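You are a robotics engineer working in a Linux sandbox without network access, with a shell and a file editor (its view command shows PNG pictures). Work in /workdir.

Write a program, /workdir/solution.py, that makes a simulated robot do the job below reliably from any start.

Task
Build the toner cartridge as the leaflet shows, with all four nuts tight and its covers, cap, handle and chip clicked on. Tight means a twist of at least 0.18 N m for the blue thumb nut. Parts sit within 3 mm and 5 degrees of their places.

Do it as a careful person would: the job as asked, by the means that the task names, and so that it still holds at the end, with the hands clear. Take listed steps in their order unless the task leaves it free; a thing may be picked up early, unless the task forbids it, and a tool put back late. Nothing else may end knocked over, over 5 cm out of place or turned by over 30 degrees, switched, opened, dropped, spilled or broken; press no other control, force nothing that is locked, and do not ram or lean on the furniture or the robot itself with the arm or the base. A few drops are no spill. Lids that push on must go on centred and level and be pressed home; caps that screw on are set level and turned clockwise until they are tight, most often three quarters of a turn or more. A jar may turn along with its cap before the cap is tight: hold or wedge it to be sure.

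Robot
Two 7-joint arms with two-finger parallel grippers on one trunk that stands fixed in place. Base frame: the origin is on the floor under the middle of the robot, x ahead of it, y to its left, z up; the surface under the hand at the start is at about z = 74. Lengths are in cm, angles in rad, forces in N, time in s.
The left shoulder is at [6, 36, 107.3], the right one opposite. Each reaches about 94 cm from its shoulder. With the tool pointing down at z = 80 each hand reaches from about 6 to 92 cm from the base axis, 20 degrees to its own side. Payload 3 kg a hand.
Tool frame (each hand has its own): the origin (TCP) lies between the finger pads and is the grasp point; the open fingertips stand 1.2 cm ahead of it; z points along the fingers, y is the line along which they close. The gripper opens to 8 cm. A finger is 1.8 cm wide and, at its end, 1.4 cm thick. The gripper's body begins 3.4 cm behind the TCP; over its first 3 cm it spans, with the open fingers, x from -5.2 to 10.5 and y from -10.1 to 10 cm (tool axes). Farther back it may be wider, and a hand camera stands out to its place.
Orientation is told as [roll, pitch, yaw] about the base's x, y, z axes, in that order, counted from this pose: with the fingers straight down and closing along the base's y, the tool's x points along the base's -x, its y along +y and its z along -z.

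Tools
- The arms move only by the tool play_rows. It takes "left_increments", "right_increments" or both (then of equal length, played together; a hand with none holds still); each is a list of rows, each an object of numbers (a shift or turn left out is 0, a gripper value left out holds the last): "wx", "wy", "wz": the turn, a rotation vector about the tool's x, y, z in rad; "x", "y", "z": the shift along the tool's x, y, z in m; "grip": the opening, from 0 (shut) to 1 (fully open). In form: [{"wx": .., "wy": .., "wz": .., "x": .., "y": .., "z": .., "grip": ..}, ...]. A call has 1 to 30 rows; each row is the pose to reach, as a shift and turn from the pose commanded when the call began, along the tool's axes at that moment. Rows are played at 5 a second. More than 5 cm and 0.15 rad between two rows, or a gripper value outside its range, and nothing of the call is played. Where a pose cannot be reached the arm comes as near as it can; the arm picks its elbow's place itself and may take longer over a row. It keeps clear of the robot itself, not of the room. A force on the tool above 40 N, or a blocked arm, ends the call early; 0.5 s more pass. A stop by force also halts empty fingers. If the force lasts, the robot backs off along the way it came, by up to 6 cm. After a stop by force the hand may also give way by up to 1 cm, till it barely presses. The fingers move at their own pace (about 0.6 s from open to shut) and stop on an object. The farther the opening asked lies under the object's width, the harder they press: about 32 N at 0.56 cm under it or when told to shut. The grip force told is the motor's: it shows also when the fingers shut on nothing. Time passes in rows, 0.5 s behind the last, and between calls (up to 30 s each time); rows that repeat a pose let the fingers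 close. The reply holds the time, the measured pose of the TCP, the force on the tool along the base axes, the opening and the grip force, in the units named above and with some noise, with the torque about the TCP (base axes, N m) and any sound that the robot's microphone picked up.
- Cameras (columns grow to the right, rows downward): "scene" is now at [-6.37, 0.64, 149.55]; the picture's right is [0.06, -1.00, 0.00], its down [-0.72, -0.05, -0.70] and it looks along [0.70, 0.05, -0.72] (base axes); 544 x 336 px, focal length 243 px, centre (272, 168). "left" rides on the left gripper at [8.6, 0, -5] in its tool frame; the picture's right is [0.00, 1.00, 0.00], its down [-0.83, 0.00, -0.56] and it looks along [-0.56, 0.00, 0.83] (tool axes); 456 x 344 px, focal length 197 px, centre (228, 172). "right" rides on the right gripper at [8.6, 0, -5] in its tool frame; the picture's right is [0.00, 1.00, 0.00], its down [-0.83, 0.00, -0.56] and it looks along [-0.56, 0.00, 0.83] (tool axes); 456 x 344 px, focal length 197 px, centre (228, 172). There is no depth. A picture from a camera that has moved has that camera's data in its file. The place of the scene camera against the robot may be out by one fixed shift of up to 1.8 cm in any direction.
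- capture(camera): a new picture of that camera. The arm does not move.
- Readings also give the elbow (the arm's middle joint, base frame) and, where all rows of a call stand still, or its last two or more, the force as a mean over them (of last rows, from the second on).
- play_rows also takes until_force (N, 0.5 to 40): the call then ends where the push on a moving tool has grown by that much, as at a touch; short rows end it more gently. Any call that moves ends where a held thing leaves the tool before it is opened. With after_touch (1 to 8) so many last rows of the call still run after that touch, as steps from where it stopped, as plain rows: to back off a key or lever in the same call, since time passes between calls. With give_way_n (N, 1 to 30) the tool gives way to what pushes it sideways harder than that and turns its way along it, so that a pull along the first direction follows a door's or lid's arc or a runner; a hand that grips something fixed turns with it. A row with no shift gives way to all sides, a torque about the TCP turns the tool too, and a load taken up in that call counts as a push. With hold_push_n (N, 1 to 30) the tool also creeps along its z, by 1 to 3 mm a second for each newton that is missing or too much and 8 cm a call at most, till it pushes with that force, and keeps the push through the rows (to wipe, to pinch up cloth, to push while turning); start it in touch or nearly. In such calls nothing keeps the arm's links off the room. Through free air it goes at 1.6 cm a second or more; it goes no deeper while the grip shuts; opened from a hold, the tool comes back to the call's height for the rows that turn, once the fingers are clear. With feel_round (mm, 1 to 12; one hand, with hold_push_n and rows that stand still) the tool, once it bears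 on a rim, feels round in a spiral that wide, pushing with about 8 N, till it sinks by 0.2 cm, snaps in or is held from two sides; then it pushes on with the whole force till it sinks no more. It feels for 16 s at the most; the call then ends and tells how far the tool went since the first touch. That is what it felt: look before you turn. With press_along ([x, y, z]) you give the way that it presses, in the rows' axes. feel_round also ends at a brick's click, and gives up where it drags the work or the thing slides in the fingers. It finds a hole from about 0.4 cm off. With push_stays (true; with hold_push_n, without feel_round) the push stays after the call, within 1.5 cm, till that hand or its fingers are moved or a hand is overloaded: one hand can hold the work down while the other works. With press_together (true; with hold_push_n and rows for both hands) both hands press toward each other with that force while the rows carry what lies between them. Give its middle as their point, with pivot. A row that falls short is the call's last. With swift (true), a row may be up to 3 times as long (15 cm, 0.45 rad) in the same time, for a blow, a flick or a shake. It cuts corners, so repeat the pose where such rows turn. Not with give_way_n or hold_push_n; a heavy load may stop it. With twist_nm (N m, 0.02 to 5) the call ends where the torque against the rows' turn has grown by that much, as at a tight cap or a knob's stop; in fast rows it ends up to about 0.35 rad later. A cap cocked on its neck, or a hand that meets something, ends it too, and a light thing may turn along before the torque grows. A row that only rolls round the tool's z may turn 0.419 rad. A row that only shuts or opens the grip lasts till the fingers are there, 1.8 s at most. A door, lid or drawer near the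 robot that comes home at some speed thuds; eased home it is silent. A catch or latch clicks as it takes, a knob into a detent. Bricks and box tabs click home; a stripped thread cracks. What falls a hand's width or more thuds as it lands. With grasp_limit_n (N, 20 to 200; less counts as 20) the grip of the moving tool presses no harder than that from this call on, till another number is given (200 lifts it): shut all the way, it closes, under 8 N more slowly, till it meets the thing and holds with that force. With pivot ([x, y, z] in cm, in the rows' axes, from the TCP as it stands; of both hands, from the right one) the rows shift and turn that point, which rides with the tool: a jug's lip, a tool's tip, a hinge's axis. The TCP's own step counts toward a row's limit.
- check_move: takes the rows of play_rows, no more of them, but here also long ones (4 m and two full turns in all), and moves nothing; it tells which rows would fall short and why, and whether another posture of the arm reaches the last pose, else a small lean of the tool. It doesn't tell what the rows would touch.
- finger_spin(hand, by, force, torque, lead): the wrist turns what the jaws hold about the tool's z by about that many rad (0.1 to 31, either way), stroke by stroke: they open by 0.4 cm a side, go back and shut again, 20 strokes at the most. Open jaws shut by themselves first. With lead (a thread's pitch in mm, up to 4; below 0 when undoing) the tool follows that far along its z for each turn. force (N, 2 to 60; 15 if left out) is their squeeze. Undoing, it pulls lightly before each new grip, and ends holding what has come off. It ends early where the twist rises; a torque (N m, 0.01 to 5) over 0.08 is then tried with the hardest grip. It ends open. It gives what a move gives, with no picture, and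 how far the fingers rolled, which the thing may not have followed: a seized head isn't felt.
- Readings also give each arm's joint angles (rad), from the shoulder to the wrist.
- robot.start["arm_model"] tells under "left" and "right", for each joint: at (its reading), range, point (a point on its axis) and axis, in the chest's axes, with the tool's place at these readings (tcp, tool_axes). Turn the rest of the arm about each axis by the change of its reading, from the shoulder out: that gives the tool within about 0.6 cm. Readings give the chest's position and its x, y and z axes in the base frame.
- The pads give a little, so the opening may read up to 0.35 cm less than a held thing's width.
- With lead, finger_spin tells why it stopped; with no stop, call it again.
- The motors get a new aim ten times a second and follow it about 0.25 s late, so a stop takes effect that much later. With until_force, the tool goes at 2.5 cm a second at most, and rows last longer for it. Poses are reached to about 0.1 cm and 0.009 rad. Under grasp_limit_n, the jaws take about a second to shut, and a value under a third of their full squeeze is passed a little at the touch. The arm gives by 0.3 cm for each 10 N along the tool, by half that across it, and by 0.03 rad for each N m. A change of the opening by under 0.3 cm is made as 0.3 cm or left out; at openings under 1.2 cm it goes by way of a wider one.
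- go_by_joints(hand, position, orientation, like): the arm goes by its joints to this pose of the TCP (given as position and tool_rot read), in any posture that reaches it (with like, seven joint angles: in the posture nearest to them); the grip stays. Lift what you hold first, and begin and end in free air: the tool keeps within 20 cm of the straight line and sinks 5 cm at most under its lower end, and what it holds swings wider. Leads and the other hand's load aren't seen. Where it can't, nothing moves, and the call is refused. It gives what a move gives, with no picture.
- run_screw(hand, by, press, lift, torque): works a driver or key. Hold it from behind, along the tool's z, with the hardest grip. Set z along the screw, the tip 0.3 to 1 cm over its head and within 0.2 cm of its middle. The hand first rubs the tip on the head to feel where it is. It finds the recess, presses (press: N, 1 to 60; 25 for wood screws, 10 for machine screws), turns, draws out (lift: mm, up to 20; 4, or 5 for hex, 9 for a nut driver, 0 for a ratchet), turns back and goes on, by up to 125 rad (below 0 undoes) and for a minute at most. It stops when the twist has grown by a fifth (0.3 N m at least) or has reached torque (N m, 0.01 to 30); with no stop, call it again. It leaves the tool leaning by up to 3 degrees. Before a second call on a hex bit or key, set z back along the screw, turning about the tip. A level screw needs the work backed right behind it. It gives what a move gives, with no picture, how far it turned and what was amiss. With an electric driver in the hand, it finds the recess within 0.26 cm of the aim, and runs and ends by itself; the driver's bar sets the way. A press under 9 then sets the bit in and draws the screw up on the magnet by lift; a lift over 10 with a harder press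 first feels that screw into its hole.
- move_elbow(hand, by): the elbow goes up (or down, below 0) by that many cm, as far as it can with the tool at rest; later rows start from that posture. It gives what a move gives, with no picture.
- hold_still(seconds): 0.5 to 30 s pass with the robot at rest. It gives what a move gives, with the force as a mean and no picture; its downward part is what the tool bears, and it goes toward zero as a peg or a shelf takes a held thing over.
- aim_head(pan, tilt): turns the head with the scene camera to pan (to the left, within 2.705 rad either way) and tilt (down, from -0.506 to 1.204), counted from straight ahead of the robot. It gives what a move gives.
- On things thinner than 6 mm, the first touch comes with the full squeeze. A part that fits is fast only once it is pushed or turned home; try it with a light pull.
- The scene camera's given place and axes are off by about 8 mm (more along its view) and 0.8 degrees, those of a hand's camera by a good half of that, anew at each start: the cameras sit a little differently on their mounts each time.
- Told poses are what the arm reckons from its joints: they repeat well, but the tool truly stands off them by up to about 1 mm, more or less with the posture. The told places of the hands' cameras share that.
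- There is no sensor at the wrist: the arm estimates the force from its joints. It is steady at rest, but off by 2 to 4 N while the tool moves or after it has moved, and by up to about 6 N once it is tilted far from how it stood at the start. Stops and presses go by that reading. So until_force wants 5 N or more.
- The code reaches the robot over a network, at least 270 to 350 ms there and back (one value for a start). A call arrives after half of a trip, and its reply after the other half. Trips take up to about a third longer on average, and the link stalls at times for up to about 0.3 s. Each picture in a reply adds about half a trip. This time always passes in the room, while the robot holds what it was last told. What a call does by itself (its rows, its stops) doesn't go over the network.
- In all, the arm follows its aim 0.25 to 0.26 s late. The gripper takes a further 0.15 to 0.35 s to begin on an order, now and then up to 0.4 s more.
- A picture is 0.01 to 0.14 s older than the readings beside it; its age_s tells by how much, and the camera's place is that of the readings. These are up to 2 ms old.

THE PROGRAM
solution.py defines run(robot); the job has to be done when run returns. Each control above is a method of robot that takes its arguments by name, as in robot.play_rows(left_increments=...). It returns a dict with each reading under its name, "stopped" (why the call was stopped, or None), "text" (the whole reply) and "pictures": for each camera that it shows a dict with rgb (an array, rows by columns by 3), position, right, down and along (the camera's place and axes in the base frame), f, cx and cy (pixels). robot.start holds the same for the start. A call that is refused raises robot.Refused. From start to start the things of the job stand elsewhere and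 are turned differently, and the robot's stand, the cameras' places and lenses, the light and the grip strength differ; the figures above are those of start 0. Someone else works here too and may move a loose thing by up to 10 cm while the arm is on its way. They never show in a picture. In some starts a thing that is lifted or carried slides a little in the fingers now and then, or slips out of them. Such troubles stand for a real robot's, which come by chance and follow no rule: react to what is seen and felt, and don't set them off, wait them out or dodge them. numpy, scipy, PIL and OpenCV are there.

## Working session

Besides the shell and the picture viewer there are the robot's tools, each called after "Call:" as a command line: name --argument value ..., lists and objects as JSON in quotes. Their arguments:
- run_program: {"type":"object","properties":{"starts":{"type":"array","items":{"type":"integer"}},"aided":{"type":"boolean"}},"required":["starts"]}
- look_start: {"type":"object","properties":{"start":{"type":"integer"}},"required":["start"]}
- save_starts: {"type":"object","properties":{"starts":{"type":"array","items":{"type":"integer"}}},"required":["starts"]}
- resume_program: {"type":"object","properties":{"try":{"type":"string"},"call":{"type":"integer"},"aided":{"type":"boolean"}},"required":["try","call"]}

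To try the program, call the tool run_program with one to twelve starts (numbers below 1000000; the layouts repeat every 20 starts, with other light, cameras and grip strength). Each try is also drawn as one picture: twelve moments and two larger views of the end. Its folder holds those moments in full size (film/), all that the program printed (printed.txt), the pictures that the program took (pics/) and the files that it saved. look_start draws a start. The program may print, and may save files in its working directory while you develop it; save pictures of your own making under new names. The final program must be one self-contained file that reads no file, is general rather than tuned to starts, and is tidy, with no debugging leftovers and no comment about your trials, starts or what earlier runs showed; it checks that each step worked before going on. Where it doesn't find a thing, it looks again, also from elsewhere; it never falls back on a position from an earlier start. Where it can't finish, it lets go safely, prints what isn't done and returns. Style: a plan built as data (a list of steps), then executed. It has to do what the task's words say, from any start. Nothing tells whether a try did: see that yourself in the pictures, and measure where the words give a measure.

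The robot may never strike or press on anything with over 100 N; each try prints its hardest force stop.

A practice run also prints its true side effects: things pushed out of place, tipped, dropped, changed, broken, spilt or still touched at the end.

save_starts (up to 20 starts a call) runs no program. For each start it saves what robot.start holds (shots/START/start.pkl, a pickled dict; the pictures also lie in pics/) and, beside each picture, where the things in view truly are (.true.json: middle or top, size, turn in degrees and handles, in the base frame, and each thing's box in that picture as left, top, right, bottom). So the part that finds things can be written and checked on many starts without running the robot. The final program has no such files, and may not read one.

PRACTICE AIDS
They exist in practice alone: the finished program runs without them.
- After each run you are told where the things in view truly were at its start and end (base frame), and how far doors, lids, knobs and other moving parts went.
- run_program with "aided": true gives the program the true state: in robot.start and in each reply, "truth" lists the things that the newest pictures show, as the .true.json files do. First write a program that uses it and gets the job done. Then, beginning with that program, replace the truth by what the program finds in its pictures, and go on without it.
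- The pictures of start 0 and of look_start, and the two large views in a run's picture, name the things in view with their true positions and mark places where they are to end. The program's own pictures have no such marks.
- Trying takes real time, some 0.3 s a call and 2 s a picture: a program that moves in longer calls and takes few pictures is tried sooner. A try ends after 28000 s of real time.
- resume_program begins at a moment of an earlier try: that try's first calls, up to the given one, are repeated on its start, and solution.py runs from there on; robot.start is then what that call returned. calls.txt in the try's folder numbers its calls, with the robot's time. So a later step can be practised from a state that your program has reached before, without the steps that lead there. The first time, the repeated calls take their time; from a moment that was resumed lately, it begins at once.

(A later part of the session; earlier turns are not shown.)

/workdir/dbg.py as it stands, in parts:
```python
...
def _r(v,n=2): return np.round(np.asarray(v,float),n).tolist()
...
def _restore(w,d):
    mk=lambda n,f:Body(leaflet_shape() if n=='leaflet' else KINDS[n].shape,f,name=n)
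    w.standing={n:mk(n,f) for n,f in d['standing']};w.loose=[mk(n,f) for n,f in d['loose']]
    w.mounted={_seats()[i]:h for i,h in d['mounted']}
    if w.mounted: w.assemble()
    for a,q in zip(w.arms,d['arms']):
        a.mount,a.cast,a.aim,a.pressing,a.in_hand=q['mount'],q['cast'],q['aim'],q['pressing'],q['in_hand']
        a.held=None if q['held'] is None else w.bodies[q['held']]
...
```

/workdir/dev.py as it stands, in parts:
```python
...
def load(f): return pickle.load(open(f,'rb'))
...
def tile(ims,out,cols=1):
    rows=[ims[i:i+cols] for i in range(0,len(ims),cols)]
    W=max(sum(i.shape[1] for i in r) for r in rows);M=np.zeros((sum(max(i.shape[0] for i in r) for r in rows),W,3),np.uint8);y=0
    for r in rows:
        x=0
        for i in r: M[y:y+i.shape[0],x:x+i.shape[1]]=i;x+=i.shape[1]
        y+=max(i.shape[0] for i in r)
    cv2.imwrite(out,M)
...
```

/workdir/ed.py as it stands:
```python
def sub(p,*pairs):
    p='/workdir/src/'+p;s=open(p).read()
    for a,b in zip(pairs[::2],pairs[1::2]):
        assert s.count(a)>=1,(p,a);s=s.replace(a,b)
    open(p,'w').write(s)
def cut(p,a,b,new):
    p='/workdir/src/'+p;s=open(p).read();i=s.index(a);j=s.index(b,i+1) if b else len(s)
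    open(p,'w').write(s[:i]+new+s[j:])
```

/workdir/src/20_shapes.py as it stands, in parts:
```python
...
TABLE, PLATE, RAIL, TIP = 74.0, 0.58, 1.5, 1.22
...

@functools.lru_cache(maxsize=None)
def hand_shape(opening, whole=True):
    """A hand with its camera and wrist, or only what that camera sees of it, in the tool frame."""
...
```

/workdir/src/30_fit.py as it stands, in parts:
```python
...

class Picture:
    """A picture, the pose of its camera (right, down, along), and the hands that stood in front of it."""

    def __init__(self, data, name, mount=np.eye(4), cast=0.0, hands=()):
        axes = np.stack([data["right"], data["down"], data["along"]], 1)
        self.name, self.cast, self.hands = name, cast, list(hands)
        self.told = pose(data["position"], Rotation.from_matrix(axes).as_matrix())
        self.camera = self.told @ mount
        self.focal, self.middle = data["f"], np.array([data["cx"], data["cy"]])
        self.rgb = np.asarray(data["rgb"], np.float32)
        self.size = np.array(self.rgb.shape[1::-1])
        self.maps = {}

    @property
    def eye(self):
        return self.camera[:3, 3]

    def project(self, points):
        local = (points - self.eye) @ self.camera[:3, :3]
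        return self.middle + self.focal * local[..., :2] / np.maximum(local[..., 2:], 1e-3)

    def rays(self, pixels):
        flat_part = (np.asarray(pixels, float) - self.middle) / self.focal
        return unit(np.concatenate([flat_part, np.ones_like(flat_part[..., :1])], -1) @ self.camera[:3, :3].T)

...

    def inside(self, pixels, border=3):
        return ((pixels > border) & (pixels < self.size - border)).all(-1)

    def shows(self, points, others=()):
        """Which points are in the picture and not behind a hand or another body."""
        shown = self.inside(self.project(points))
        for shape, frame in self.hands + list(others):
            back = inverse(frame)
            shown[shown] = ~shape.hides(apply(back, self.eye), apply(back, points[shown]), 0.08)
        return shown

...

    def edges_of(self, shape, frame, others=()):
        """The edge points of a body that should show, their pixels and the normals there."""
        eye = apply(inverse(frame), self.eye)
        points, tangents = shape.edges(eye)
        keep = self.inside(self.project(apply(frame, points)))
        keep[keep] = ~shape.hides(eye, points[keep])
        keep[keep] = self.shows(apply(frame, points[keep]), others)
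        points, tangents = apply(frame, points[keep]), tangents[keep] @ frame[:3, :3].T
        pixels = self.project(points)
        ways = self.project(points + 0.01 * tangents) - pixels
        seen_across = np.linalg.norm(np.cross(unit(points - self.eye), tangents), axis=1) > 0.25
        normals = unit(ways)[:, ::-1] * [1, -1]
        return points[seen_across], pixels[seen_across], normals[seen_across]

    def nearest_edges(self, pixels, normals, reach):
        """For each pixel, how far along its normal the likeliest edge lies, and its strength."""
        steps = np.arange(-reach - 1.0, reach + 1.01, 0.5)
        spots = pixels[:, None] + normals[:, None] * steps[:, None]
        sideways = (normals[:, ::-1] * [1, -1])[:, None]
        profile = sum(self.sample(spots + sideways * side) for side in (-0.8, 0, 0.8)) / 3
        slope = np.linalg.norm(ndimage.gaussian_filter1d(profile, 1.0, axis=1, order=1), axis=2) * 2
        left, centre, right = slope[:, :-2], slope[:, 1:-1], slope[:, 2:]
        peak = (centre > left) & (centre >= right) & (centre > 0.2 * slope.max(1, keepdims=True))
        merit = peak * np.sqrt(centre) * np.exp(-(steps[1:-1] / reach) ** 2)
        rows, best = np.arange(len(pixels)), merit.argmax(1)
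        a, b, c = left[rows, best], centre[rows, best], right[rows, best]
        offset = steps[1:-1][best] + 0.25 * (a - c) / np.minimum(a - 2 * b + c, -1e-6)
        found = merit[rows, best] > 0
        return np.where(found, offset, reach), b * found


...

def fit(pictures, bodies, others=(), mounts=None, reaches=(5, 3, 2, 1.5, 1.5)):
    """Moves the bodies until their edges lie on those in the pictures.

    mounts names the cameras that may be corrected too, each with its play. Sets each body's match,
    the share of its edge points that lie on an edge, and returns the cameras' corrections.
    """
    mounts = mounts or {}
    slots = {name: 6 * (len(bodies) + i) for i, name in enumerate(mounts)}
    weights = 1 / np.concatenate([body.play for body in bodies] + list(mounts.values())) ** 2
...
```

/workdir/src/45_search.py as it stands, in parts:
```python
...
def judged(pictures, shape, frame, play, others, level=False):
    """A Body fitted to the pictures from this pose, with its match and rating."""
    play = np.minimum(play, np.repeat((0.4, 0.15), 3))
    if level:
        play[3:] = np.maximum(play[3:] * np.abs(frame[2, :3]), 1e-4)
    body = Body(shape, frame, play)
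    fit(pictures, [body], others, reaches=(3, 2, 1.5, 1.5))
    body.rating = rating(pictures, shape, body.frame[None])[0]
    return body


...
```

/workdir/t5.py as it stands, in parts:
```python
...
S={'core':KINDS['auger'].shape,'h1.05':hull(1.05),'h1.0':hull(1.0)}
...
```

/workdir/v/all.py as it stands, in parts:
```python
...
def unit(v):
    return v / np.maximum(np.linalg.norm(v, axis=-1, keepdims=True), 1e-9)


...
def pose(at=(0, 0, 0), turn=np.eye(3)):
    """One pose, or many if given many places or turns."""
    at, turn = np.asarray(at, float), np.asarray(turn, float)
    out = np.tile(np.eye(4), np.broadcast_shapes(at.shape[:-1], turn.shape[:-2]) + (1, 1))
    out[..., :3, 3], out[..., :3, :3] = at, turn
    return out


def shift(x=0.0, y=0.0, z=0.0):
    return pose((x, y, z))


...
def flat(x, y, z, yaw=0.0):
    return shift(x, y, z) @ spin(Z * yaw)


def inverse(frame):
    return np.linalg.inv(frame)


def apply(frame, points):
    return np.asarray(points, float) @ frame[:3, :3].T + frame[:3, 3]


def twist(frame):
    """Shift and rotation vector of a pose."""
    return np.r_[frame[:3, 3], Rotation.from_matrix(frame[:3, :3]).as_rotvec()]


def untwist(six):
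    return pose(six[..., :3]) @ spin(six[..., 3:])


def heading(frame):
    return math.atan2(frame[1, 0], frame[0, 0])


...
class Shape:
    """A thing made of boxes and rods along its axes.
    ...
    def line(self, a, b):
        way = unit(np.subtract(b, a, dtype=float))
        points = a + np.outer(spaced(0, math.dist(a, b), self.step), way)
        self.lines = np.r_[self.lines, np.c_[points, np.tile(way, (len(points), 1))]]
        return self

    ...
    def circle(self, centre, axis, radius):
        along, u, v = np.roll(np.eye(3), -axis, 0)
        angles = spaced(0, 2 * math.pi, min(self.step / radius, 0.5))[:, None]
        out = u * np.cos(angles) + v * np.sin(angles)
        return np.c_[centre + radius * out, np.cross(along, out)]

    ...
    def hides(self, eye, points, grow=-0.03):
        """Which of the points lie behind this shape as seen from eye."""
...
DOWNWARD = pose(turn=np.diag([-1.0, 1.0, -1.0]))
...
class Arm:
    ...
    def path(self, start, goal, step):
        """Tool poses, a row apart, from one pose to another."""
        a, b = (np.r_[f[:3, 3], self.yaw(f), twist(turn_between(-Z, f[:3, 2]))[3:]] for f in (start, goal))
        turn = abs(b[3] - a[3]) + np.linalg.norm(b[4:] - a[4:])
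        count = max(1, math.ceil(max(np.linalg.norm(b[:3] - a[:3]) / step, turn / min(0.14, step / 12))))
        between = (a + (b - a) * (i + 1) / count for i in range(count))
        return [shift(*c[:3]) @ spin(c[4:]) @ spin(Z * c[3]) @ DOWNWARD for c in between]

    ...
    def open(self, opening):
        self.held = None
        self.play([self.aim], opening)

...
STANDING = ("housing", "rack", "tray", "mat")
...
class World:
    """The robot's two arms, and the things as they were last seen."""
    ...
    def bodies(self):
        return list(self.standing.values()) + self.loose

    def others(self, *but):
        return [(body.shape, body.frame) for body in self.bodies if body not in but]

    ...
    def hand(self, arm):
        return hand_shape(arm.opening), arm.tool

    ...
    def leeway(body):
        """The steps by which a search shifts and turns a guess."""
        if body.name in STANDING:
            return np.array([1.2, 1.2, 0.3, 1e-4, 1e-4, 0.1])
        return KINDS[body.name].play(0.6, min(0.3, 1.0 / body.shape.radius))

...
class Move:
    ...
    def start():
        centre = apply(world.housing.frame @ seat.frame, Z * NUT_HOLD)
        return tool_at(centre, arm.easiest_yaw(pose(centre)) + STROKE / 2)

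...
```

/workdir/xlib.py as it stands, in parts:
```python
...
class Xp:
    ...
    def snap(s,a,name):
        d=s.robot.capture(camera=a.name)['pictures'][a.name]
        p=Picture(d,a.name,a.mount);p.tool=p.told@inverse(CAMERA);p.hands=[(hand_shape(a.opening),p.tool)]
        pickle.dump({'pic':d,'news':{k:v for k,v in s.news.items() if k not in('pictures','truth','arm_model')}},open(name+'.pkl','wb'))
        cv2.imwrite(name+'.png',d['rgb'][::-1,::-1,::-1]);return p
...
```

```bash
cd /workdir; cat ev.py; echo ------; cat dev.py; echo ------; cat v/a8.py; echo -----; cat build.py only.sh lg.sh resume.py; ls runs; ls runs/019_start28 | head -20
```

```text
# replay of logged events
from dev import *
import dev, json
from PIL import Image
class FR:
    def __init__(s): s.start=load('shots/0/start.pkl')
exec(open('/workdir/dbg.py').read().split('def _pics')[0].split('def _r(')[1].join(['def _r(','']))
_NM=dict(housing='housing',auger='auger',supply='supply',developer='developer',charge='charge',drum='imaging',bar='bearing',lid='lid',metering='metering',guard='guard',nut='nut',cap='cap',chip='chip',handle='handle')
def terr(e,b):
    c=[np.array(q['centre']) for q in e['truth'] if _NM.get(b.name,'#') in q['name']]
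    return min((b.centre-x for x in c),key=np.linalg.norm).round(2) if c else None
def rd(run): return run if os.path.isdir(run) else sorted(glob.glob(f"/workdir/runs/{int(run.split('_')[0]):03d}_start{run.split('_')[1]}*"))[0]
@functools.lru_cache(None)
def events(run): return load(rd(run)+'/events.pkl')
@functools.lru_cache(None)
def picmap(run):
    c=[int(l.split()[0]) for l in open(rd(run)+'/calls.txt') if 'capture' in l]
    f=sorted((x[:-4] for x in glob.glob(rd(run)+'/pics/*.png')),key=lambda x:int(os.path.basename(x).split('_')[0]))
    return dict(zip(c[::-1],f[::-1]))
def picture(run,q):
    f=picmap(run)[q['call']];d=json.load(open(f+'.json'));d['rgb']=np.array(Image.open(f+'.png').convert('RGB'))
    p=Picture(d,q['name'],cast=q['cast'],hands=[(hand_shape(q['hands'][0][0],False),q['hands'][0][1]),(hand_shape(q['hands'][1][0]),q['hands'][1][1])]);p.camera=q['camera'];p.tool=q['hands'][0][1];return p
def event(run,i):
    e=events(run)[i];w=World(FR());_restore(w,e['snap'])
    for a,q in zip(w.arms,e['snap']['arms']):
        a.news[a.name+'_position']=q['tool'][:3,3];a.news[a.name+'_tool_rot']=Rotation.from_matrix(q['tool'][:3,:3]@np.diag([-1.,1,-1])).as_euler('xyz');a.news[a.name+'_opening']=q['opening']
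    b=w.bodies[e['body']] if e['body'] is not None else Body(KINDS[e['name']].shape,e['before'],name=e['name'])
    return e,w,[picture(run,q) for q in e['pics']],b
def show(items,s=1.5,cols=2,crop=None,out='v/e.png',pad=25):
    ims=[]
    for run,i in items:
        e,w,ps,b=event(run,i);b.frame=e.get('after',b.frame)
        ims+=[overlay(p,[b],w.others(b),s=s,crop=crop,pad=pad) for p in ps]
    tile(ims,out,cols)
if __name__=='__main__':
    a=sys.argv[1:];s=float(a[0]);items=[];run=None
    for x in a[2:]:
        if '_' in x: run=x
        else: items.append((run,int(x)))
    show(items,abs(s),int(a[1]),'auto' if s<0 else None)
------
import glob,pickle,sys,os,time
def source(upto=99):
    return ''.join(open(f).read() for f in sorted(glob.glob('/workdir/src/[0-9]*.py')) if int(os.path.basename(f)[:2])<=upto)
exec(compile(source(),'/workdir/v/all.py','exec'));open('/workdir/v/all.py','w').write(source())
np.set_printoptions(precision=3,suppress=True,linewidth=170)
def load(f): return pickle.load(open(f,'rb'))
def overlay(pic,bodies,others=(),s=2,gam=0.7,crop=None,flip=True,pad=15):
    im=cv2.resize((255*(pic.rgb/255)**gam).astype(np.uint8)[:,:,::-1],None,fx=s,fy=s,interpolation=cv2.INTER_CUBIC);allp=[]
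    for b in bodies:
        rest=[(c.shape,c.frame) for c in bodies if c is not b]+list(others)
        pts,px,n=pic.edges_of(b.shape,b.frame,rest);allp.append(px)
        e,st=pic.nearest_edges(px,n,1.5)
        for p,ee,ss in zip(px,e,st):
            cv2.circle(im,(int((p[0]*s-.5)*16),int((p[1]*s-.5)*16)),12 if s<3 else 18,(0,255,0) if abs(ee)<.7 and ss>4 else (0,0,255),-1,cv2.LINE_AA,4)
    if crop=='auto':
        a=np.concatenate(allp)
        crop=(*np.maximum(a.min(0)-pad,0),*(a.max(0)+pad)) if len(a) else (0,0,50,50)
    if crop is not None: c=[int(x*s) for x in crop];im=im[c[1]:c[3],c[0]:c[2]]
    return np.ascontiguousarray(im[::-1,::-1] if flip and pic.name!='scene' else im)
def tile(ims,out,cols=1):
    rows=[ims[i:i+cols] for i in range(0,len(ims),cols)]
    W=max(sum(i.shape[1] for i in r) for r in rows);M=np.zeros((sum(max(i.shape[0] for i in r) for r in rows),W,3),np.uint8);y=0
    for r in rows:
        x=0
        for i in r: M[y:y+i.shape[0],x:x+i.shape[1]]=i;x+=i.shape[1]
        y+=max(i.shape[0] for i in r)
    cv2.imwrite(out,M)
def toolpose(r,h): return pose(r[h+'_position'],Rotation.from_euler('xyz',r[h+'_tool_rot']).as_matrix()@np.diag([-1.,1,-1]))
MOUNT0=pose((8.6,0,-5),np.array([[0,1,0],[-.8269,0,-.5624],[-.5624,0,.8269]]).T)
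CAL=load('/workdir/cal203.pkl')
def P203(i,f=None):
    h='right' if i<32 else 'left';d=load(f or f'/workdir/runs/007_start203/w{i:02d}.pkl')
    p=Picture(d['pic'],h,untwist(CAL[h,6][:6]));p.tool=p.told@inverse(MOUNT0);p.cast=(-.02,.01,0) if i<32 else (-.04,.025,0);p.hands=[(hand_shape(8),p.tool)]
    return p
def fit_dims(build,P,items,free=None,reaches=(3,2,1.5,1.5),prior=0.3):
    """items: list of (pictures, Body, others[, build args]); alternates joint GN on dims + body poses"""
    keys=free or list(P);P=dict(P);P0=dict(P)
    for reach in reaches:
        A=[];E=[];S=[]
        for k,it in enumerate(items):
            pics,body,others=it[:3];arg=it[3:] 
            sh=build(P,*arg);body.shape=sh
            alt=[build({**P,q:P[q]+1e-5},*arg) for q in keys]
            for pic in pics:
                eye=apply(inverse(body.frame),pic.eye);base=sh.edges(eye)[0]
                pts,px,n=pic.edges_of(sh,body.frame,others)
                if not len(pts): continue
                from scipy.spatial import cKDTree
                idx=cKDTree(apply(body.frame,base)).query(pts)[1]
                e,st=pic.nearest_edges(px,n,reach)
                J=np.zeros((len(pts),len(keys)+6*len(items)))
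                for j,a in enumerate(alt):
                    q=a.edges(eye)[0]
                    if len(q)==len(base): J[:,j]=((pic.project(apply(body.frame,q[idx]))-px)*n).sum(1)/1e-5
                for j in range(6):
                    J[:,len(keys)+6*k+j]=((pic.project(apply(body.frame@untwist(np.eye(6)[j]*1e-5),base[idx]))-px)*n).sum(1)/1e-5
                A.append(J);E.append(e);S.append(st)
        A,E,S=map(np.concatenate,(A,E,S));tr=S**2/(S**2+64)
        w=np.r_[np.full(len(keys),1/prior**2),np.concatenate([1/np.array(it[1].play)**2 for it in items])]
        x=np.zeros(len(w));cur=np.zeros(len(w));cur[:len(keys)]=[P[q]-P0[q] for q in keys]
        for sc in (.6,.4,.3,.3):
            wt=tr/(1+((E-A@x)/(sc*reach))**2)**2;N=A.T@(A*wt[:,None])+np.diag(w);x=np.linalg.solve(N,A.T@(wt*E)-w*cur)
        for j,q in enumerate(keys): P[q]+=x[j]
        for k,it in enumerate(items): it[1].frame=it[1].frame@untwist(x[len(keys)+6*k:][:6])
    sd=np.sqrt(np.diag(np.linalg.inv(N)))
    print(' '.join(f'{q}={P[q]:.3f}'+(f'(±{sd[j]:.2f})' if sd[j]>.03 else '') for j,q in enumerate(keys)),'| med',round(float(np.median(np.abs(E))),3))
    for it in items: it[1].shape=build(P,*it[3:])
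    return P
def rect(p,F,o,ex,ey,xr,yr,s=60,gam=0.6,gr=0.5,gain=1):
    a=xr[0]+(np.arange(int((xr[1]-xr[0])*s))+.5)/s;b=yr[1]-(np.arange(int((yr[1]-yr[0])*s))+.5)/s
    Q=apply(F,np.array(o,float)+a[None,:,None]*np.array(ex,float)+b[:,None,None]*np.array(ey,float))
    uv=(p.project(Q)-0.5).astype(np.float32)
    im=cv2.remap(p.rgb,uv[...,0],uv[...,1],cv2.INTER_CUBIC)
    im=np.clip(255*gain*(np.maximum(im,0)/255.)**gam,0,255).astype(np.uint8)[:,:,::-1].copy()
    if gr:
      for x in np.arange(np.ceil(xr[0]/gr)*gr,xr[1],gr):
        u=int(round((x-xr[0])*s))
        if x==int(x):cv2.putText(im,f'{x:g}',(u+2,12),0,0.4,(0,0,255),1)
        for y in np.arange(np.ceil(yr[0]/gr)*gr,yr[1],gr):
            v=int(round((yr[1]-y)*s));cv2.drawMarker(im,(u,v),(0,0,255),cv2.MARKER_CROSS,5 if x==int(x) and y==int(y) else 2,1)
      for y in np.arange(np.ceil(yr[0]),yr[1],1):
        v=int(round((yr[1]-y)*s));cv2.putText(im,f'{y:g}',(2,v-2),0,0.4,(0,0,255),1)
    return im
def aim(p,c,half=2,s=340,gam=.7):
    """virtual camera looking at c"""
    c=np.array(c,float);z=unit(c-p.eye);x=unit(np.cross(z,Z)) if abs(z[2])<.98 else -p.camera[:3,0];x=unit(x-z*(x@z));y=np.cross(x,z)
    return rect(p,np.eye(4),c,x,y,(-half,half),(-half,half),s/2/half,gam,0)
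def PX(f,h):
    d=load(f);p=Picture(d['pic'],h,untwist(CAL[h,6][:6]));p.tool=p.told@inverse(MOUNT0);p.news=d['news'];p.hands=[(hand_shape(p.news[h+'_opening']),p.tool)];return p
------
import sys;sys.path.insert(0,'/workdir');sys.path.insert(0,'/workdir/v')
from ev import *
def pads(P,o=8.0):
    s=Shape('black',0.2)
    for side in(-1,1):
        A,B,C=(np.array([x,side*(o/2+t),z]) for x,t,z in((P['xn'],P['t2'],P['z1']),(P['xn'],P['t1'],P['z0']),(P['xf'],P['t3'],P['z2'])))
        mix=lambda a,b:(a+.1*(b-a),a+.9*(b-a))
        s.line(*mix(A,B)).line(*mix(B,C)).line(*mix(A,A-side*.75*Y)).line(*mix(C,C-side*.75*Y))
    return s
if __name__=='__main__':
  L=[]
  for f in sorted(glob.glob('runs/0*_start203/*.pkl')):
    try:
        d=load(f);pic=d['pic'];n=d['news']
    except Exception: continue
    h=min(('left','right'),key=lambda h:np.linalg.norm(np.subtract(n[h+'_position'],pic['position'])))
    L.append((f,h,n[h+'_opening']))
  for h in('left','right'):
    items=[]
    for f,hh,o in L:
        if hh==h:
            p=PX(f,h);p.hands=[];items.append(([p],Body(None,p.tool,(1e-4,)*6),[],o))
    items=items[::max(1,len(items)//30)]
    for i in (range(0,32,4) if h=='right' else range(32,64,4)):
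        try: p=P203(i);p.hands=[];items.append(([p],Body(None,p.tool,(1e-4,)*6),[],8.0))
        except Exception: pass
    P=fit_dims(pads,dict(t1=.92,t2=.9,t3=.85,xn=.88,xf=-.8,z0=-.45,z1=1.0,z2=-.6),items,reaches=(3,3,2,1.5))
  tile([overlay(it[0][0],[it[1]],s=3,crop=(80,200,380,300)) for it in items[::-5][:4]],'v/e.png',2)
-----
import sys,glob,os
src=''.join(open(f).read() for f in sorted(glob.glob('/workdir/src/[0-9]*.py')))
for t in sys.argv[1:]: src+='\n\n'+open(t).read()
open('/workdir/solution.py','w').write(src);compile(src,'solution.py','exec');print(len(src.splitlines()),'lines')
#!/bin/bash
cd /workdir; sed "s/^_ONLY = None/_ONLY = lambda x,y: $1/" dbg.py > v/dbg_o.py; python3 build.py v/dbg_o.py
#!/bin/bash
# lg.sh run(18_26) from-step to-step [grep -v pattern]
d=$(ls -d /workdir/runs/$(printf %03d ${1%%_*})_start${1##*_}* | head -1)
awk -v a=$2 -v b=$3 '/=====/{s=$4+0} s>=a && s<=b' $d/log.txt | grep -Ev "${4:-zzzz}" | sed -E "s/\{'twist_nm': 0.45\}/TW/; s/\{'until_force': ([0-9]+)\}/UF\1/; s/ \{\} / /; s/^\[([0-9]+) ([0-9]+)\] */\1|\2 /" | sed -E 's/stopped in row ([0-9]+) \((left|right) hand\): /STOP r\1 /; s/the force on the tool changed by as much.*tool got/force/; s/the torque grew.*/torque/; s/, /,/g; s/-0\.0([],])/0\1/g; s/([[,])0\.0([],])/\10\2/g; s/([[,-])0\./\1./g; s/check_hold/hold/; s/ slant0.00//; s/\[0,0,0\]//' | cut -c1-${W:-190}
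# python3 resume.py runs/NNN_startS first [last]  -> builds solution.py to go on from that step
import sys,pickle,base64,os
d=pickle.load(open(sys.argv[1]+'/states.pkl','rb'))[int(sys.argv[2])];d['first']=int(sys.argv[2]);d['last']=int(sys.argv[3]) if len(sys.argv)>3 else 99
open('/workdir/v/dbg_r.py','w').write(open('/workdir/dbg.py').read().replace('_STATE = None','_STATE = '+repr(base64.b64encode(pickle.dumps(d)))))
os.system('python3 /workdir/build.py /workdir/v/dbg_r.py');print('call',d['call'])
002_start1
003_start0
004_start0
005_start0
005_start1
005_start2
005_start3
005_start4
005_start5
005_start6
005_start7
005_start8
005_start9
007_start203
008_start203
009_start203
010_start203
011_start203
012_start203
013_start203
014_start203
015_start203
016_start20
016_start21
016_start22
016_start24
016_start243
016_start25
016_start26
016_start27
016_start28
016_start29
017_start20
017_start22
017_start24
017_start243
018_start21
018_start24
018_start243
018_start26
019_start21
019_start243
019_start25
019_start27
019_start28
019_start29
calls.txt
events.pkl
film
film.png
joints.pkl
log.txt
pics
printed.txt
solution.py
states.pkl
```

View /workdir/start0/pics/000_scene.png

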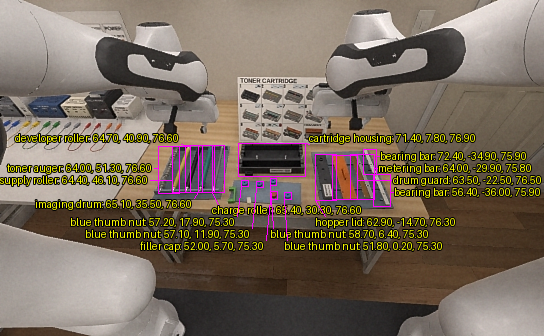

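```bash
cd /workdir; ls runs/019_start28/pics | head -8; cat runs/019_start28/pics/$(ls runs/019_start28/pics | grep json | sed -n 8p); echo; head -12 runs/019_start28/calls.txt | cut -c1-150; cat v/a4.py; for s in 21 243 25 27 28 29; do d=runs/019_start$s; echo $s $(grep -c capture $d/calls.txt) $(wc -l < $d/calls.txt) $(tail -1 $d/calls.txt | cut -c1-40); done
```

```text
000_left.json
000_left.png
000_right.json
000_right.png
000_scene.json
000_scene.png
002_right.json
002_right.png
{"position": [65.37, -21.19, 102.39], "right": [0.643, 0.7658, 0.0051], "down": [0.7505, -0.6314, 0.1953], "along": [0.1527, -0.1218, -0.9807], "f": 196.6, "cx": 228.0, "cy": 172.0, "age_s": 0.04}
1 1.5 s play_rows
2 1.9 s capture
3 4.0 s play_rows
4 4.4 s capture
5 11.2 s play_rows
6 11.6 s capture
7 15.0 s play_rows
8 15.4 s capture
9 20.3 s play_rows
10 20.6 s capture
11 25.5 s play_rows
12 25.9 s capture
import pickle,sys,glob,numpy as np
np.set_printoptions(precision=2,suppress=True,linewidth=170)
J=pickle.load(open(glob.glob('runs/019_start%s'%sys.argv[1])[0]+'/joints.pkl','rb'))
last={}
for n,h,q,p,r in J:
    if h[0]!=sys.argv[2] or not int(sys.argv[3])<=n<=int(sys.argv[4]): continue
    q=np.array(q)
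    if h not in last or np.abs(q-last[h])[:6].max()>.45: print(n,q,np.round(p),np.round(r,1));last[h]=q
21 115 423 423 686.4 s play_rows
243 93 375 375 648.4 s play_rows
25 190 724 724 1459.9 s play_rows
27 106 431 431 789.3 s play_rows
28 168 682 682 1307.8 s play_rows
29 82 283 283 454.6 s play_rows
```

```bash
cd /workdir; cat ed.py; cat > v/e1.py <<'EOF'
import sys;sys.path.insert(0,'/workdir')
from ed import *
sub('20_shapes.py','''@functools.lru_cache(maxsize=None)
def hand_shape(''','''def pads_shape(opening):
    """The edges of the finger pads that show clearly in their own hand's camera, in the tool frame."""
    shape = Shape(step=0.1)
    for side in (-1, 1):
        outer = side * (opening / 2 + 0.932)
        shape.line((0.87, outer, -0.2), (0.87, outer, 0.88))
        shape.line((0.87, outer - side * 0.08, 1.01), (0.87, outer - side * 0.68, 1.01))
        shape.line((-0.63, outer - side * 0.28, -0.61), (-0.63, outer - side * 0.88, -0.61))
    return shape


@functools.lru_cache(maxsize=None)
def hand_shape(''')
cut('30_fit.py','class Picture:','    @property\n    def eye','''class Picture:
    """A picture, the pose of its camera (right, down, along), and the hands (shape, pose) in front of it."""

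    def __init__(self, data, camera, cast, hands):
        self.camera, self.cast, self.hands = camera, cast, hands
        self.focal, self.middle = data["f"], np.array([data["cx"], data["cy"]])
        self.rgb = np.asarray(data["rgb"], np.float32)
        self.size = np.array(self.rgb.shape[1::-1])
        self.maps = {}

''')
cut('30_fit.py','    def rays(self','    def inside(','')
cut('30_fit.py','    def edges_of(','    def nearest_edges','''    def edges_of(self, shape, frame, others=()):
        """The edge points of a body that should show, their pixels and the normals there."""
        eye = apply(inverse(frame), self.eye)
        points, tangents = shape.edges(eye)
        keep = self.inside(self.project(apply(frame, points)))
        keep[keep] = ~shape.hides(eye, points[keep])
        keep[keep] = self.shows(apply(frame, points[keep]), others)
        return self.traced(apply(frame, points[keep]), tangents[keep] @ frame[:3, :3].T)

    def traced(self, points, tangents):
        """The edge points that are not seen end on, their pixels and the normals there."""
        across = np.linalg.norm(np.cross(unit(points - self.eye), tangents), axis=1) > 0.25
        points, tangents = points[across], tangents[across]
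        pixels = self.project(points)
        return points, pixels, unit(self.project(points + 0.01 * tangents) - pixels)[:, ::-1] * [1, -1]

''')
cut('30_fit.py','def fit(',None,'''def fit(pictures, bodies, others=(), reaches=(3, 2, 1.5, 1.5), camera_play=(1e-5,) * 6, marks=None):
    """Moves the bodies until their edges lie on those in the pictures.

    Sets each body's match, the share of its edge points that lie on an edge. With some play the
    camera is corrected too, and that correction is returned; marks are edges fixed to its hand.
    """
    weights = 1 / np.concatenate([body.play for body in bodies] + [camera_play]) ** 2
    state = np.zeros(len(weights))
    frames, cameras = [body.frame for body in bodies], [picture.camera for picture in pictures]
    for reach in reaches:
        rows, errors, strengths, owners = [], [], [], []
        for picture, i in itertools.product(pictures, range(-1 if marks else 0, len(bodies))):
            if i < 0:
                frame = picture.hands[0][1]
                edges = picture.traced(apply(frame, marks.lines[:, :3]), marks.lines[:, 3:] @ frame[:3, :3].T)
            else:
                frame, rest = bodies[i].frame, [(b.shape, b.frame) for b in bodies if b is not bodies[i]]
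                edges = picture.edges_of(bodies[i].shape, frame, rest + list(others))
            points, pixels, normals = edges
            error, strength = picture.nearest_edges(pixels, normals, reach)
            local = (points - picture.eye) @ picture.camera[:3, :3]
            pull = np.c_[normals, -(normals * local[:, :2]).sum(1) / local[:, 2]] * picture.focal / local[:, 2:]
            row = np.zeros((len(points), len(state)))
            row[:, -6:] = -np.c_[pull, np.cross(local, pull)]
            if i >= 0:
                pull = pull @ picture.camera[:3, :3].T @ frame[:3, :3]
                row[:, 6 * i:6 * i + 6] = np.c_[pull, np.cross(apply(inverse(frame), points), pull)]
            rows.append(row)
            errors.append(error)
            strengths.append(strength)
            owners.append(np.full(len(points), i))
        rows, errors, strengths, owners = map(np.concatenate, (rows, errors, strengths, owners))
        trust = strengths ** 2 / (strengths ** 2 + 8.0 ** 2)
        step = np.zeros(len(state))
        for scale in (0.6, 0.4, 0.3, 0.3):
            weight = trust / (1 + ((errors - rows @ step) / (scale * reach)) ** 2) ** 2
            normal = rows.T @ (rows * weight[:, None]) + np.diag(weights)
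            step = np.linalg.solve(normal, rows.T @ (weight * errors) - weights * state)
        state += step
        for i, body in enumerate(bodies):
            body.frame = frames[i] @ untwist(state[6 * i:6 * i + 6])
        for picture, camera in zip(pictures, cameras):
            picture.camera = camera @ untwist(state[-6:])
    on_edge = (strengths > 4) * np.exp(-((errors - rows @ step) / 0.9) ** 2)
    for i, body in enumerate(bodies):
        body.match = float(on_edge[owners == i].sum() / max((owners == i).sum(), 12))
    return untwist(state[-6:])
''')
sub('45_search.py','fit(pictures, [body], others, reaches=(3, 2, 1.5, 1.5))','fit(pictures, [body], others)')
EOF
python3 v/e1.py; cat > off.py <<'EOF'
# offline access to old runs (017-019) with the camera re-derived from the tool
from dev import *
import json
from PIL import Image
exec(open('/workdir/dbg.py').read().split('def _pics')[0].split('def _r(')[1].join(['def _r(','']))
_NM=dict(housing='housing',auger='auger',supply='supply',developer='developer',charge='charge',drum='imaging',bar='bearing',lid='lid',metering='metering',guard='guard',nut='nut',cap='cap',chip='chip',handle='handle')
def terr(e,b):
    c=[np.array(q['centre']) for q in e['truth'] if _NM.get(b.name,'#') in q['name']]
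    return min((b.centre-x for x in c),key=np.linalg.norm).round(2) if c else None
def rd(run): return run if os.path.isdir(run) else sorted(glob.glob(f"/workdir/runs/{int(run.split('_')[0]):03d}_start{run.split('_')[1]}*"))[0]
@functools.lru_cache(None)
def events(run): return load(rd(run)+'/events.pkl')
@functools.lru_cache(None)
def picmap(run):
    c=[int(l.split()[0]) for l in open(rd(run)+'/calls.txt') if 'capture' in l]
    f=sorted((x[:-4] for x in glob.glob(rd(run)+'/pics/*.png')),key=lambda x:int(os.path.basename(x).split('_')[0]))
    return dict(zip(c[::-1],f[::-1]))
def told(f):
    d=json.load(open(f+'.json'));return pose(d['position'],Rotation.from_matrix(np.stack([d['right'],d['down'],d['along']],1)).as_matrix())
@functools.lru_cache(None)
def tools(run):
    """call -> (hand, tool at capture); hand -> told mount"""
    J=load(rd(run)+'/joints.pkl');out={};M={}
    for h in('left','right'):
        L=[]
        for c,f in picmap(run).items():
            if not f.endswith(h): continue
            j=[x for x in J if x[0]<c and x[1]==h]
            if j: L.append((c,told(f),pose(j[-1][3],Rotation.from_euler('xyz',j[-1][4]).as_matrix())@DOWNWARD))
        R=Rotation.from_matrix([t[:3,:3].T@c[:3,:3] for _,c,t in L]).mean().as_matrix()
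        A=np.concatenate([np.c_[c[:3,:3]@R.T,np.eye(3)] for _,c,t in L]);b=np.concatenate([c[:3,3]-t[:3,3] for _,c,t in L]);w=np.ones(len(b))
        for _ in range(5):
            x=np.linalg.solve(A.T@(A*w[:,None])+np.diag([0,0,0,.01,.01,.01]),A.T@(w*b));w=1/(1+((b-A@x)/.03)**2)
        M[h]=pose(x[:3],R)
        for c,cam,t in L: out[c]=(h,shift(*-x[3:])@cam@inverse(M[h]))
    return out,M
def data(run,c):
    f=picmap(run)[c];d=json.load(open(f+'.json'));d['rgb']=np.array(Image.open(f+'.png').convert('RGB'));return d
class FR:
    def __init__(s): s.start=load('/workdir/shots/0/start.pkl')
def world_of(snap):
    w=World(FR());_restore(w,snap)
    for a,q in zip(w.arms,snap['arms']):
        a.news[a.name+'_position']=q['tool'][:3,3];a.news[a.name+'_tool_rot']=Rotation.from_matrix(q['tool'][:3,:3]@np.diag([-1.,1,-1])).as_euler('xyz');a.news[a.name+'_opening']=q['opening']
    return w
RUNS=['19_21','19_243','19_25','19_27','19_28','19_29']
EOF
cat > v/b1.py <<'EOF'
import sys;sys.path.insert(0,'/workdir')
from off import *
def cal(ps,bodies,others,reaches,marks=None):
    for b in bodies:
        b.play=0.2*World.leeway(b)*np.r_[1,1,1,np.abs(b.frame[2,:3])+1e-3]
        if b.name in STANDING: b.frame,b.play=flat(*b.frame[:2,3],TABLE,heading(b.frame)),(1,1,ZP,1e-4,1e-4,.1)
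    return fit(ps,bodies,others,reaches,np.repeat((.6,.01),3),marks)
CAL={};ims=[]
for run in RUNS:
    T,M=tools(run);S=load(rd(run)+'/states.pkl')[1]
    for k,h in enumerate(('left','right')):
        w=world_of(S['snap']);m=M[h];cs=sorted(c for c in T if T[c][0]==h and c<=S['call'])[:3]
        ps=[Picture(data(run,c),T[c][1]@m,w.arms[k].cast,[(hand_shape(8,False),T[c][1])]) for c in cs]
        old=M[h]@S['snap']['arms'][k]['mount'];out=[]
        ZP=1e-4
        pl=[w.standing[n] for n in('rack','tray','mat')]
        m=m@cal(ps,pl,w.others(*pl),(14,10,7,5,3));out.append(m)
        bs=[b for b in w.bodies if b.name!='leaflet']
        ZP=.05
        m=m@cal(ps,bs,[],(5,4,3,2,1.5),pads_shape(8));out.append(m)
        m=m@cal(ps,bs,[],(2,1.5),pads_shape(8));out.append(m)
        L=pads_shape(8).lines;E=[]
        for p in ps:
            f=p.hands[0][1];pt,px,n=p.traced(apply(f,L[:,:3]),L[:,3:]@f[:3,:3].T);E.append(p.nearest_edges(px,n,1.5)[0])
        E=np.median(E,0);seg=np.split(E,[11,17,23,34,40])
        print(run,h[0],'final-told',twist(inverse(M[h])@m),'step1',twist(out[0]@inverse(m))[:3],'old',twist(old@inverse(m))[:3],'pads',np.array([np.median(s) for s in seg]).round(1),'z',np.array([b.frame[2,3]-74 for b in bs[:4]]).round(2),'m',np.array([b.match for b in bs[:4]]).round(2))
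        CAL[run,h]=m
pickle.dump(CAL,open('v/cal19.pkl','wb'))
EOF
export OMP_NUM_THREADS=1 OPENBLAS_NUM_THREADS=1; sed -i 's/flip and pic.name!=.scene./flip/' dev.py; python3 v/b1.py 2>&1 | sed 's/  */ /g; s/\([ [-]\)0\./\1./g'
```

```text
def sub(p,*pairs):
    p='/workdir/src/'+p;s=open(p).read()
    for a,b in zip(pairs[::2],pairs[1::2]):
        assert s.count(a)>=1,(p,a);s=s.replace(a,b)
    open(p,'w').write(s)
def cut(p,a,b,new):
    p='/workdir/src/'+p;s=open(p).read();i=s.index(a);j=s.index(b,i+1) if b else len(s)
    open(p,'w').write(s[:i]+new+s[j:])
19_21 l final-told [-.176 -.161 -.15 .003 .005 -.001] step1 [ .022 .012 -.023] old [ .057 -.058 -.02 ] pads [ .1 .1 -.2 -.1 .2 .1] z [-.07 -.04 -.01 -. ] m [.88 .89 .92 .92]
19_21 r final-told [ .111 .021 .9 -.005 .004 -.006] step1 [-.059 .053 -.024] old [-.044 .02 -.041] pads [-. . .8 1.8 .6 .1] z [ . .02 -. .02] m [.85 .93 .9 .84]
19_243 l final-told [ .261 -.267 -.168 -. . -.005] step1 [ .021 .179 -.02 ] old [ .024 -.055 -.004] pads [ .1 -.2 -.5 -.1 . -.1] z [-.03 -.01 -. -.03] m [.85 .89 .87 .84]
19_243 r final-told [ .543 -.122 .412 .001 -.008 .003] step1 [ .002 -.104 -.051] old [ .024 -.098 -.063] pads [ .2 -. -.1 -. -.3 .1] z [-.05 -.02 -.03 -.02] m [.89 .92 .93 .82]
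19_25 l final-told [ .012 .187 .563 .002 -.002 .005] step1 [ .069 .179 -.051] old [ .022 -.01 -.058] pads [ .1 .4 -.1 -.2 .2 .4] z [-.07 -.05 -.01 -.08] m [.89 .88 .89 .86]
19_25 r final-told [-.28 -.26 .015 .001 -.008 .004] step1 [-.01 -.038 -.066] old [-.007 -.009 -.097] pads [ .1 -.2 -. -.1 .2 . ] z [-.09 -. -.05 -.02] m [.82 .99 .93 .81]
19_27 l final-told [-.184 -.524 -.472 -.001 -.003 -.001] step1 [-. -.008 -.017] old [-.019 -.032 .019] pads [ .1 .3 -. -.1 .2 .5] z [-.05 -.01 -.01 -.04] m [.88 .93 .94 .89]
19_27 r final-told [ .412 .492 .671 .003 -.001 .007] step1 [-.016 -.191 -.075] old [-. -.069 -.038] pads [ . .2 -.2 -. .1 . ] z [-.02 .01 -.04 -.01] m [.88 .94 .92 .83]
19_28 l final-told [-.018 .482 -.407 -.01 .004 -.009] step1 [-.008 .088 -.048] old [-.069 .021 -.116] pads [ .1 -.2 -.1 -.2 .3 .1] z [-.1 -.03 -.01 -.01] m [.77 .85 .93 .88]
19_28 r final-told [-.265 .262 .353 .003 .002 .004] step1 [-.026 -.001 -.106] old [-.008 .04 -.076] pads [ .1 -.1 -.2 -. . -.1] z [-.02 . -.07 .01] m [.89 .94 .93 .88]
19_29 l final-told [-.231 -.274 -.021 . -.005 -.001] step1 [-.081 .059 -.088] old [-.08 .054 -.096] pads [-. -.2 -.8 -1.9 -.1 .2] z [-.07 -.02 -.01 -.02] m [.85 .9 .85 .84]
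19_29 r final-told [-.652 .149 .056 -.004 .003 .01 ] step1 [ .016 -.027 -.134] old [ .029 .047 -.12 ] pads [ .1 . -.3 -.1 .1 .3] z [-.07 -. -.09 -.01] m [.89 .93 .93 .82]
```

```bash
cd /workdir; cat > v/b2.py <<'EOF'
import sys;sys.path.insert(0,'/workdir')
from off import *
CAL=load('v/cal19.pkl');ims=[]
for run,h in(('19_21','right'),('19_29','left'),('19_27','right')):
    T,M=tools(run);cs=sorted(c for c in T if T[c][0]==h)[:2]
    for c in cs:
        p=Picture(data(run,c),T[c][1]@CAL[run,h],0,[]);L=pads_shape(8).lines;f=T[c][1]
        pt,px,n=p.traced(apply(f,L[:,:3]),L[:,3:]@f[:3,:3].T);s=5
        im=cv2.resize((255*(p.rgb/255)**.5).astype(np.uint8)[:,:,::-1],None,fx=s,fy=s,interpolation=cv2.INTER_CUBIC)
        for q in px: cv2.circle(im,(int((q[0]*s-.5)*16),int((q[1]*s-.5)*16)),14,(0,0,255),-1,cv2.LINE_AA,4)
        for half in(px[:len(px)//2],px[len(px)//2:]):
            m=(half.mean(0)*s).astype(int);ims.append(im[m[1]-130:m[1]+130,m[0]-130:m[0]+130][::-1,::-1])
tile(ims,'v/e.png',4)
EOF
python3 v/b2.py
```

```text
(no output)
```

View /workdir/v/e.png

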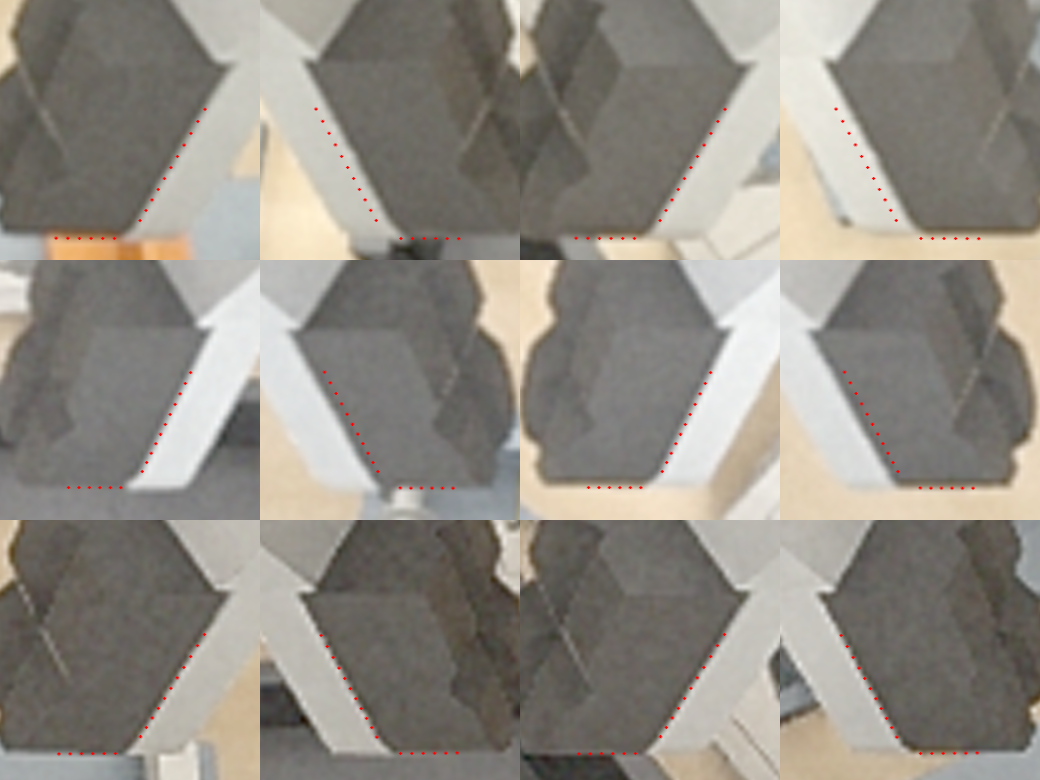

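```bash
cd /workdir; cat > v/b1.py <<'EOF'
import sys;sys.path.insert(0,'/workdir')
from off import *
def cal(ps,bodies,others,reaches,marks=None):
    for b in bodies:
        b.play=0.2*World.leeway(b)*np.r_[1,1,1,np.abs(b.frame[2,:3])+1e-3]
        if b.name in STANDING: b.frame,b.play=flat(*b.frame[:2,3],TABLE,heading(b.frame)),(1,1,ZP,1e-4,1e-4,.1)
    return fit(ps,bodies,others,reaches,np.repeat((.6,.01),3),marks)
CAL={};ims=[]
for run in RUNS:
    T,M=tools(run);S=load(rd(run)+'/states.pkl')[1]
    for k,h in enumerate(('left','right')):
        w=world_of(S['snap']);m=M[h];cs=sorted(c for c in T if T[c][0]==h and c<=S['call'])[:3]
        ps=[Picture(data(run,c),T[c][1]@m,w.arms[k].cast,[(hand_shape(8,False),T[c][1])]) for c in cs]
        old=M[h]@S['snap']['arms'][k]['mount'];out=[]
        ZP=1e-4
        pl=[w.standing[n] for n in('rack','tray','mat')]
        m=m@cal(ps,pl,w.others(*pl),(14,10,7,5,3));out.append(m)
        bs=[b for b in w.bodies if b.name!='leaflet']
        m=m@fit(ps,[],[],(8,5,3,2),(.5,.5,.5,1e-4,1e-4,.01),pads_shape(8))
        ZP=.3
        m=m@cal(ps,bs,[],(5,3,2,1.5),pads_shape(8));out.append(m)
        m=m@cal(ps,bs,[],(2,1.5),pads_shape(8));out.append(m)
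        L=pads_shape(8).lines;E=[]
        for p in ps:
            f=p.hands[0][1];pt,px,n=p.traced(apply(f,L[:,:3]),L[:,3:]@f[:3,:3].T);E.append(p.nearest_edges(px,n,1.5)[0])
        E=np.median(E,0);seg=np.split(E,[11,17,23,34,40])
        print(run,h[0],ps[0].focal,'final-told',twist(inverse(M[h])@m),'step1',twist(out[0]@inverse(m))[:3],'pads',np.array([np.median(s) for s in seg]).round(1),'z',np.array([b.frame[2,3]-74 for b in bs[:4]]).round(2),'m',np.array([b.match for b in bs[:4]]).round(2))
        CAL[run,h]=m
pickle.dump(CAL,open('v/cal19.pkl','wb'))
EOF
export OMP_NUM_THREADS=1 OPENBLAS_NUM_THREADS=1; python3 v/b1.py 2>&1 | sed 's/  */ /g; s/\([ [-]\)0\./\1./g'
```

```text
19_21 l 196.6 final-told [-.176 -.157 -.141 .003 .005 -.001] step1 [ .03 .012 -.029] pads [ . .1 -.1 -. .2 . ] z [-.1 -.05 -.06 -.01] m [.88 .9 .92 .92]
19_21 r 196.6 final-told [ .153 -.022 .837 -.007 .003 -.007] step1 [-.124 .009 .015] pads [-.1 .1 .3 .2 .2 .2] z [.08 .14 .07 .11] m [.84 .93 .89 .86]
19_243 l 196.6 final-told [ .261 -.267 -.16 -. . -.005] step1 [ .027 .179 -.026] pads [ .1 -.1 -.4 -. -. -.2] z [-.05 -.03 -.02 -.08] m [.85 .89 .87 .85]
19_243 r 196.6 final-told [ .544 -.12 .42 .001 -.008 .003] step1 [ .008 -.105 -.057] pads [ .1 . -.1 . -.3 .1] z [-.06 -.08 -.05 -.09] m [.89 .93 .93 .83]
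19_25 l 196.6 final-told [ .008 .186 .581 .002 -.002 .005] step1 [ .079 .181 -.065] pads [ . .5 .1 -.1 .1 .1] z [-.1 -.08 -.09 -.26] m [.89 .89 .9 .92]
19_25 r 196.6 final-told [-.277 -.257 .026 .001 -.008 .004] step1 [-.002 -.039 -.075] pads [-. -.1 .1 . .2 -.1] z [-.13 -.04 -.07 -.18] m [.83 .99 .94 .83]
19_27 l 196.6 final-told [-.188 -.524 -.46 -.001 -.003 -.001] step1 [ .007 -.006 -.027] pads [ . .3 .1 -.1 .2 .3] z [-.07 -.03 -.05 -.12] m [.88 .92 .95 .9 ]
19_27 r 196.6 final-told [ .412 .492 .674 .003 -.001 .007] step1 [-.015 -.191 -.078] pads [-. .2 -.2 . .1 . ] z [-.02 .03 -.05 -.03] m [.88 .94 .92 .84]
19_28 l 196.6 final-told [-.023 .486 -.394 -.01 .004 -.009] step1 [ .002 .09 -.058] pads [ . -.2 -. -.1 .3 . ] z [-.15 -.05 -.1 -.07] m [.77 .85 .94 .89]
19_28 r 196.6 final-told [-.265 .264 .359 .003 .002 .004] step1 [-.022 -.001 -.111] pads [ . -.1 -.1 . . -.1] z [-.03 .01 -.09 .01] m [.89 .94 .94 .88]
19_29 l 196.6 final-told [-.278 -.222 .076 .002 -.005 .001] step1 [ .009 .109 -.153] pads [-. -.1 -. -.1 .1 . ] z [-.21 -.13 -.2 -.24] m [.86 .91 .86 .86]
19_29 r 196.6 final-told [-.651 .15 .072 -.003 .003 .01 ] step1 [ .026 -.028 -.147] pads [-. .1 -.1 -. . .2] z [-.1 -.05 -.14 -.09] m [.89 .93 .93 .82]
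```

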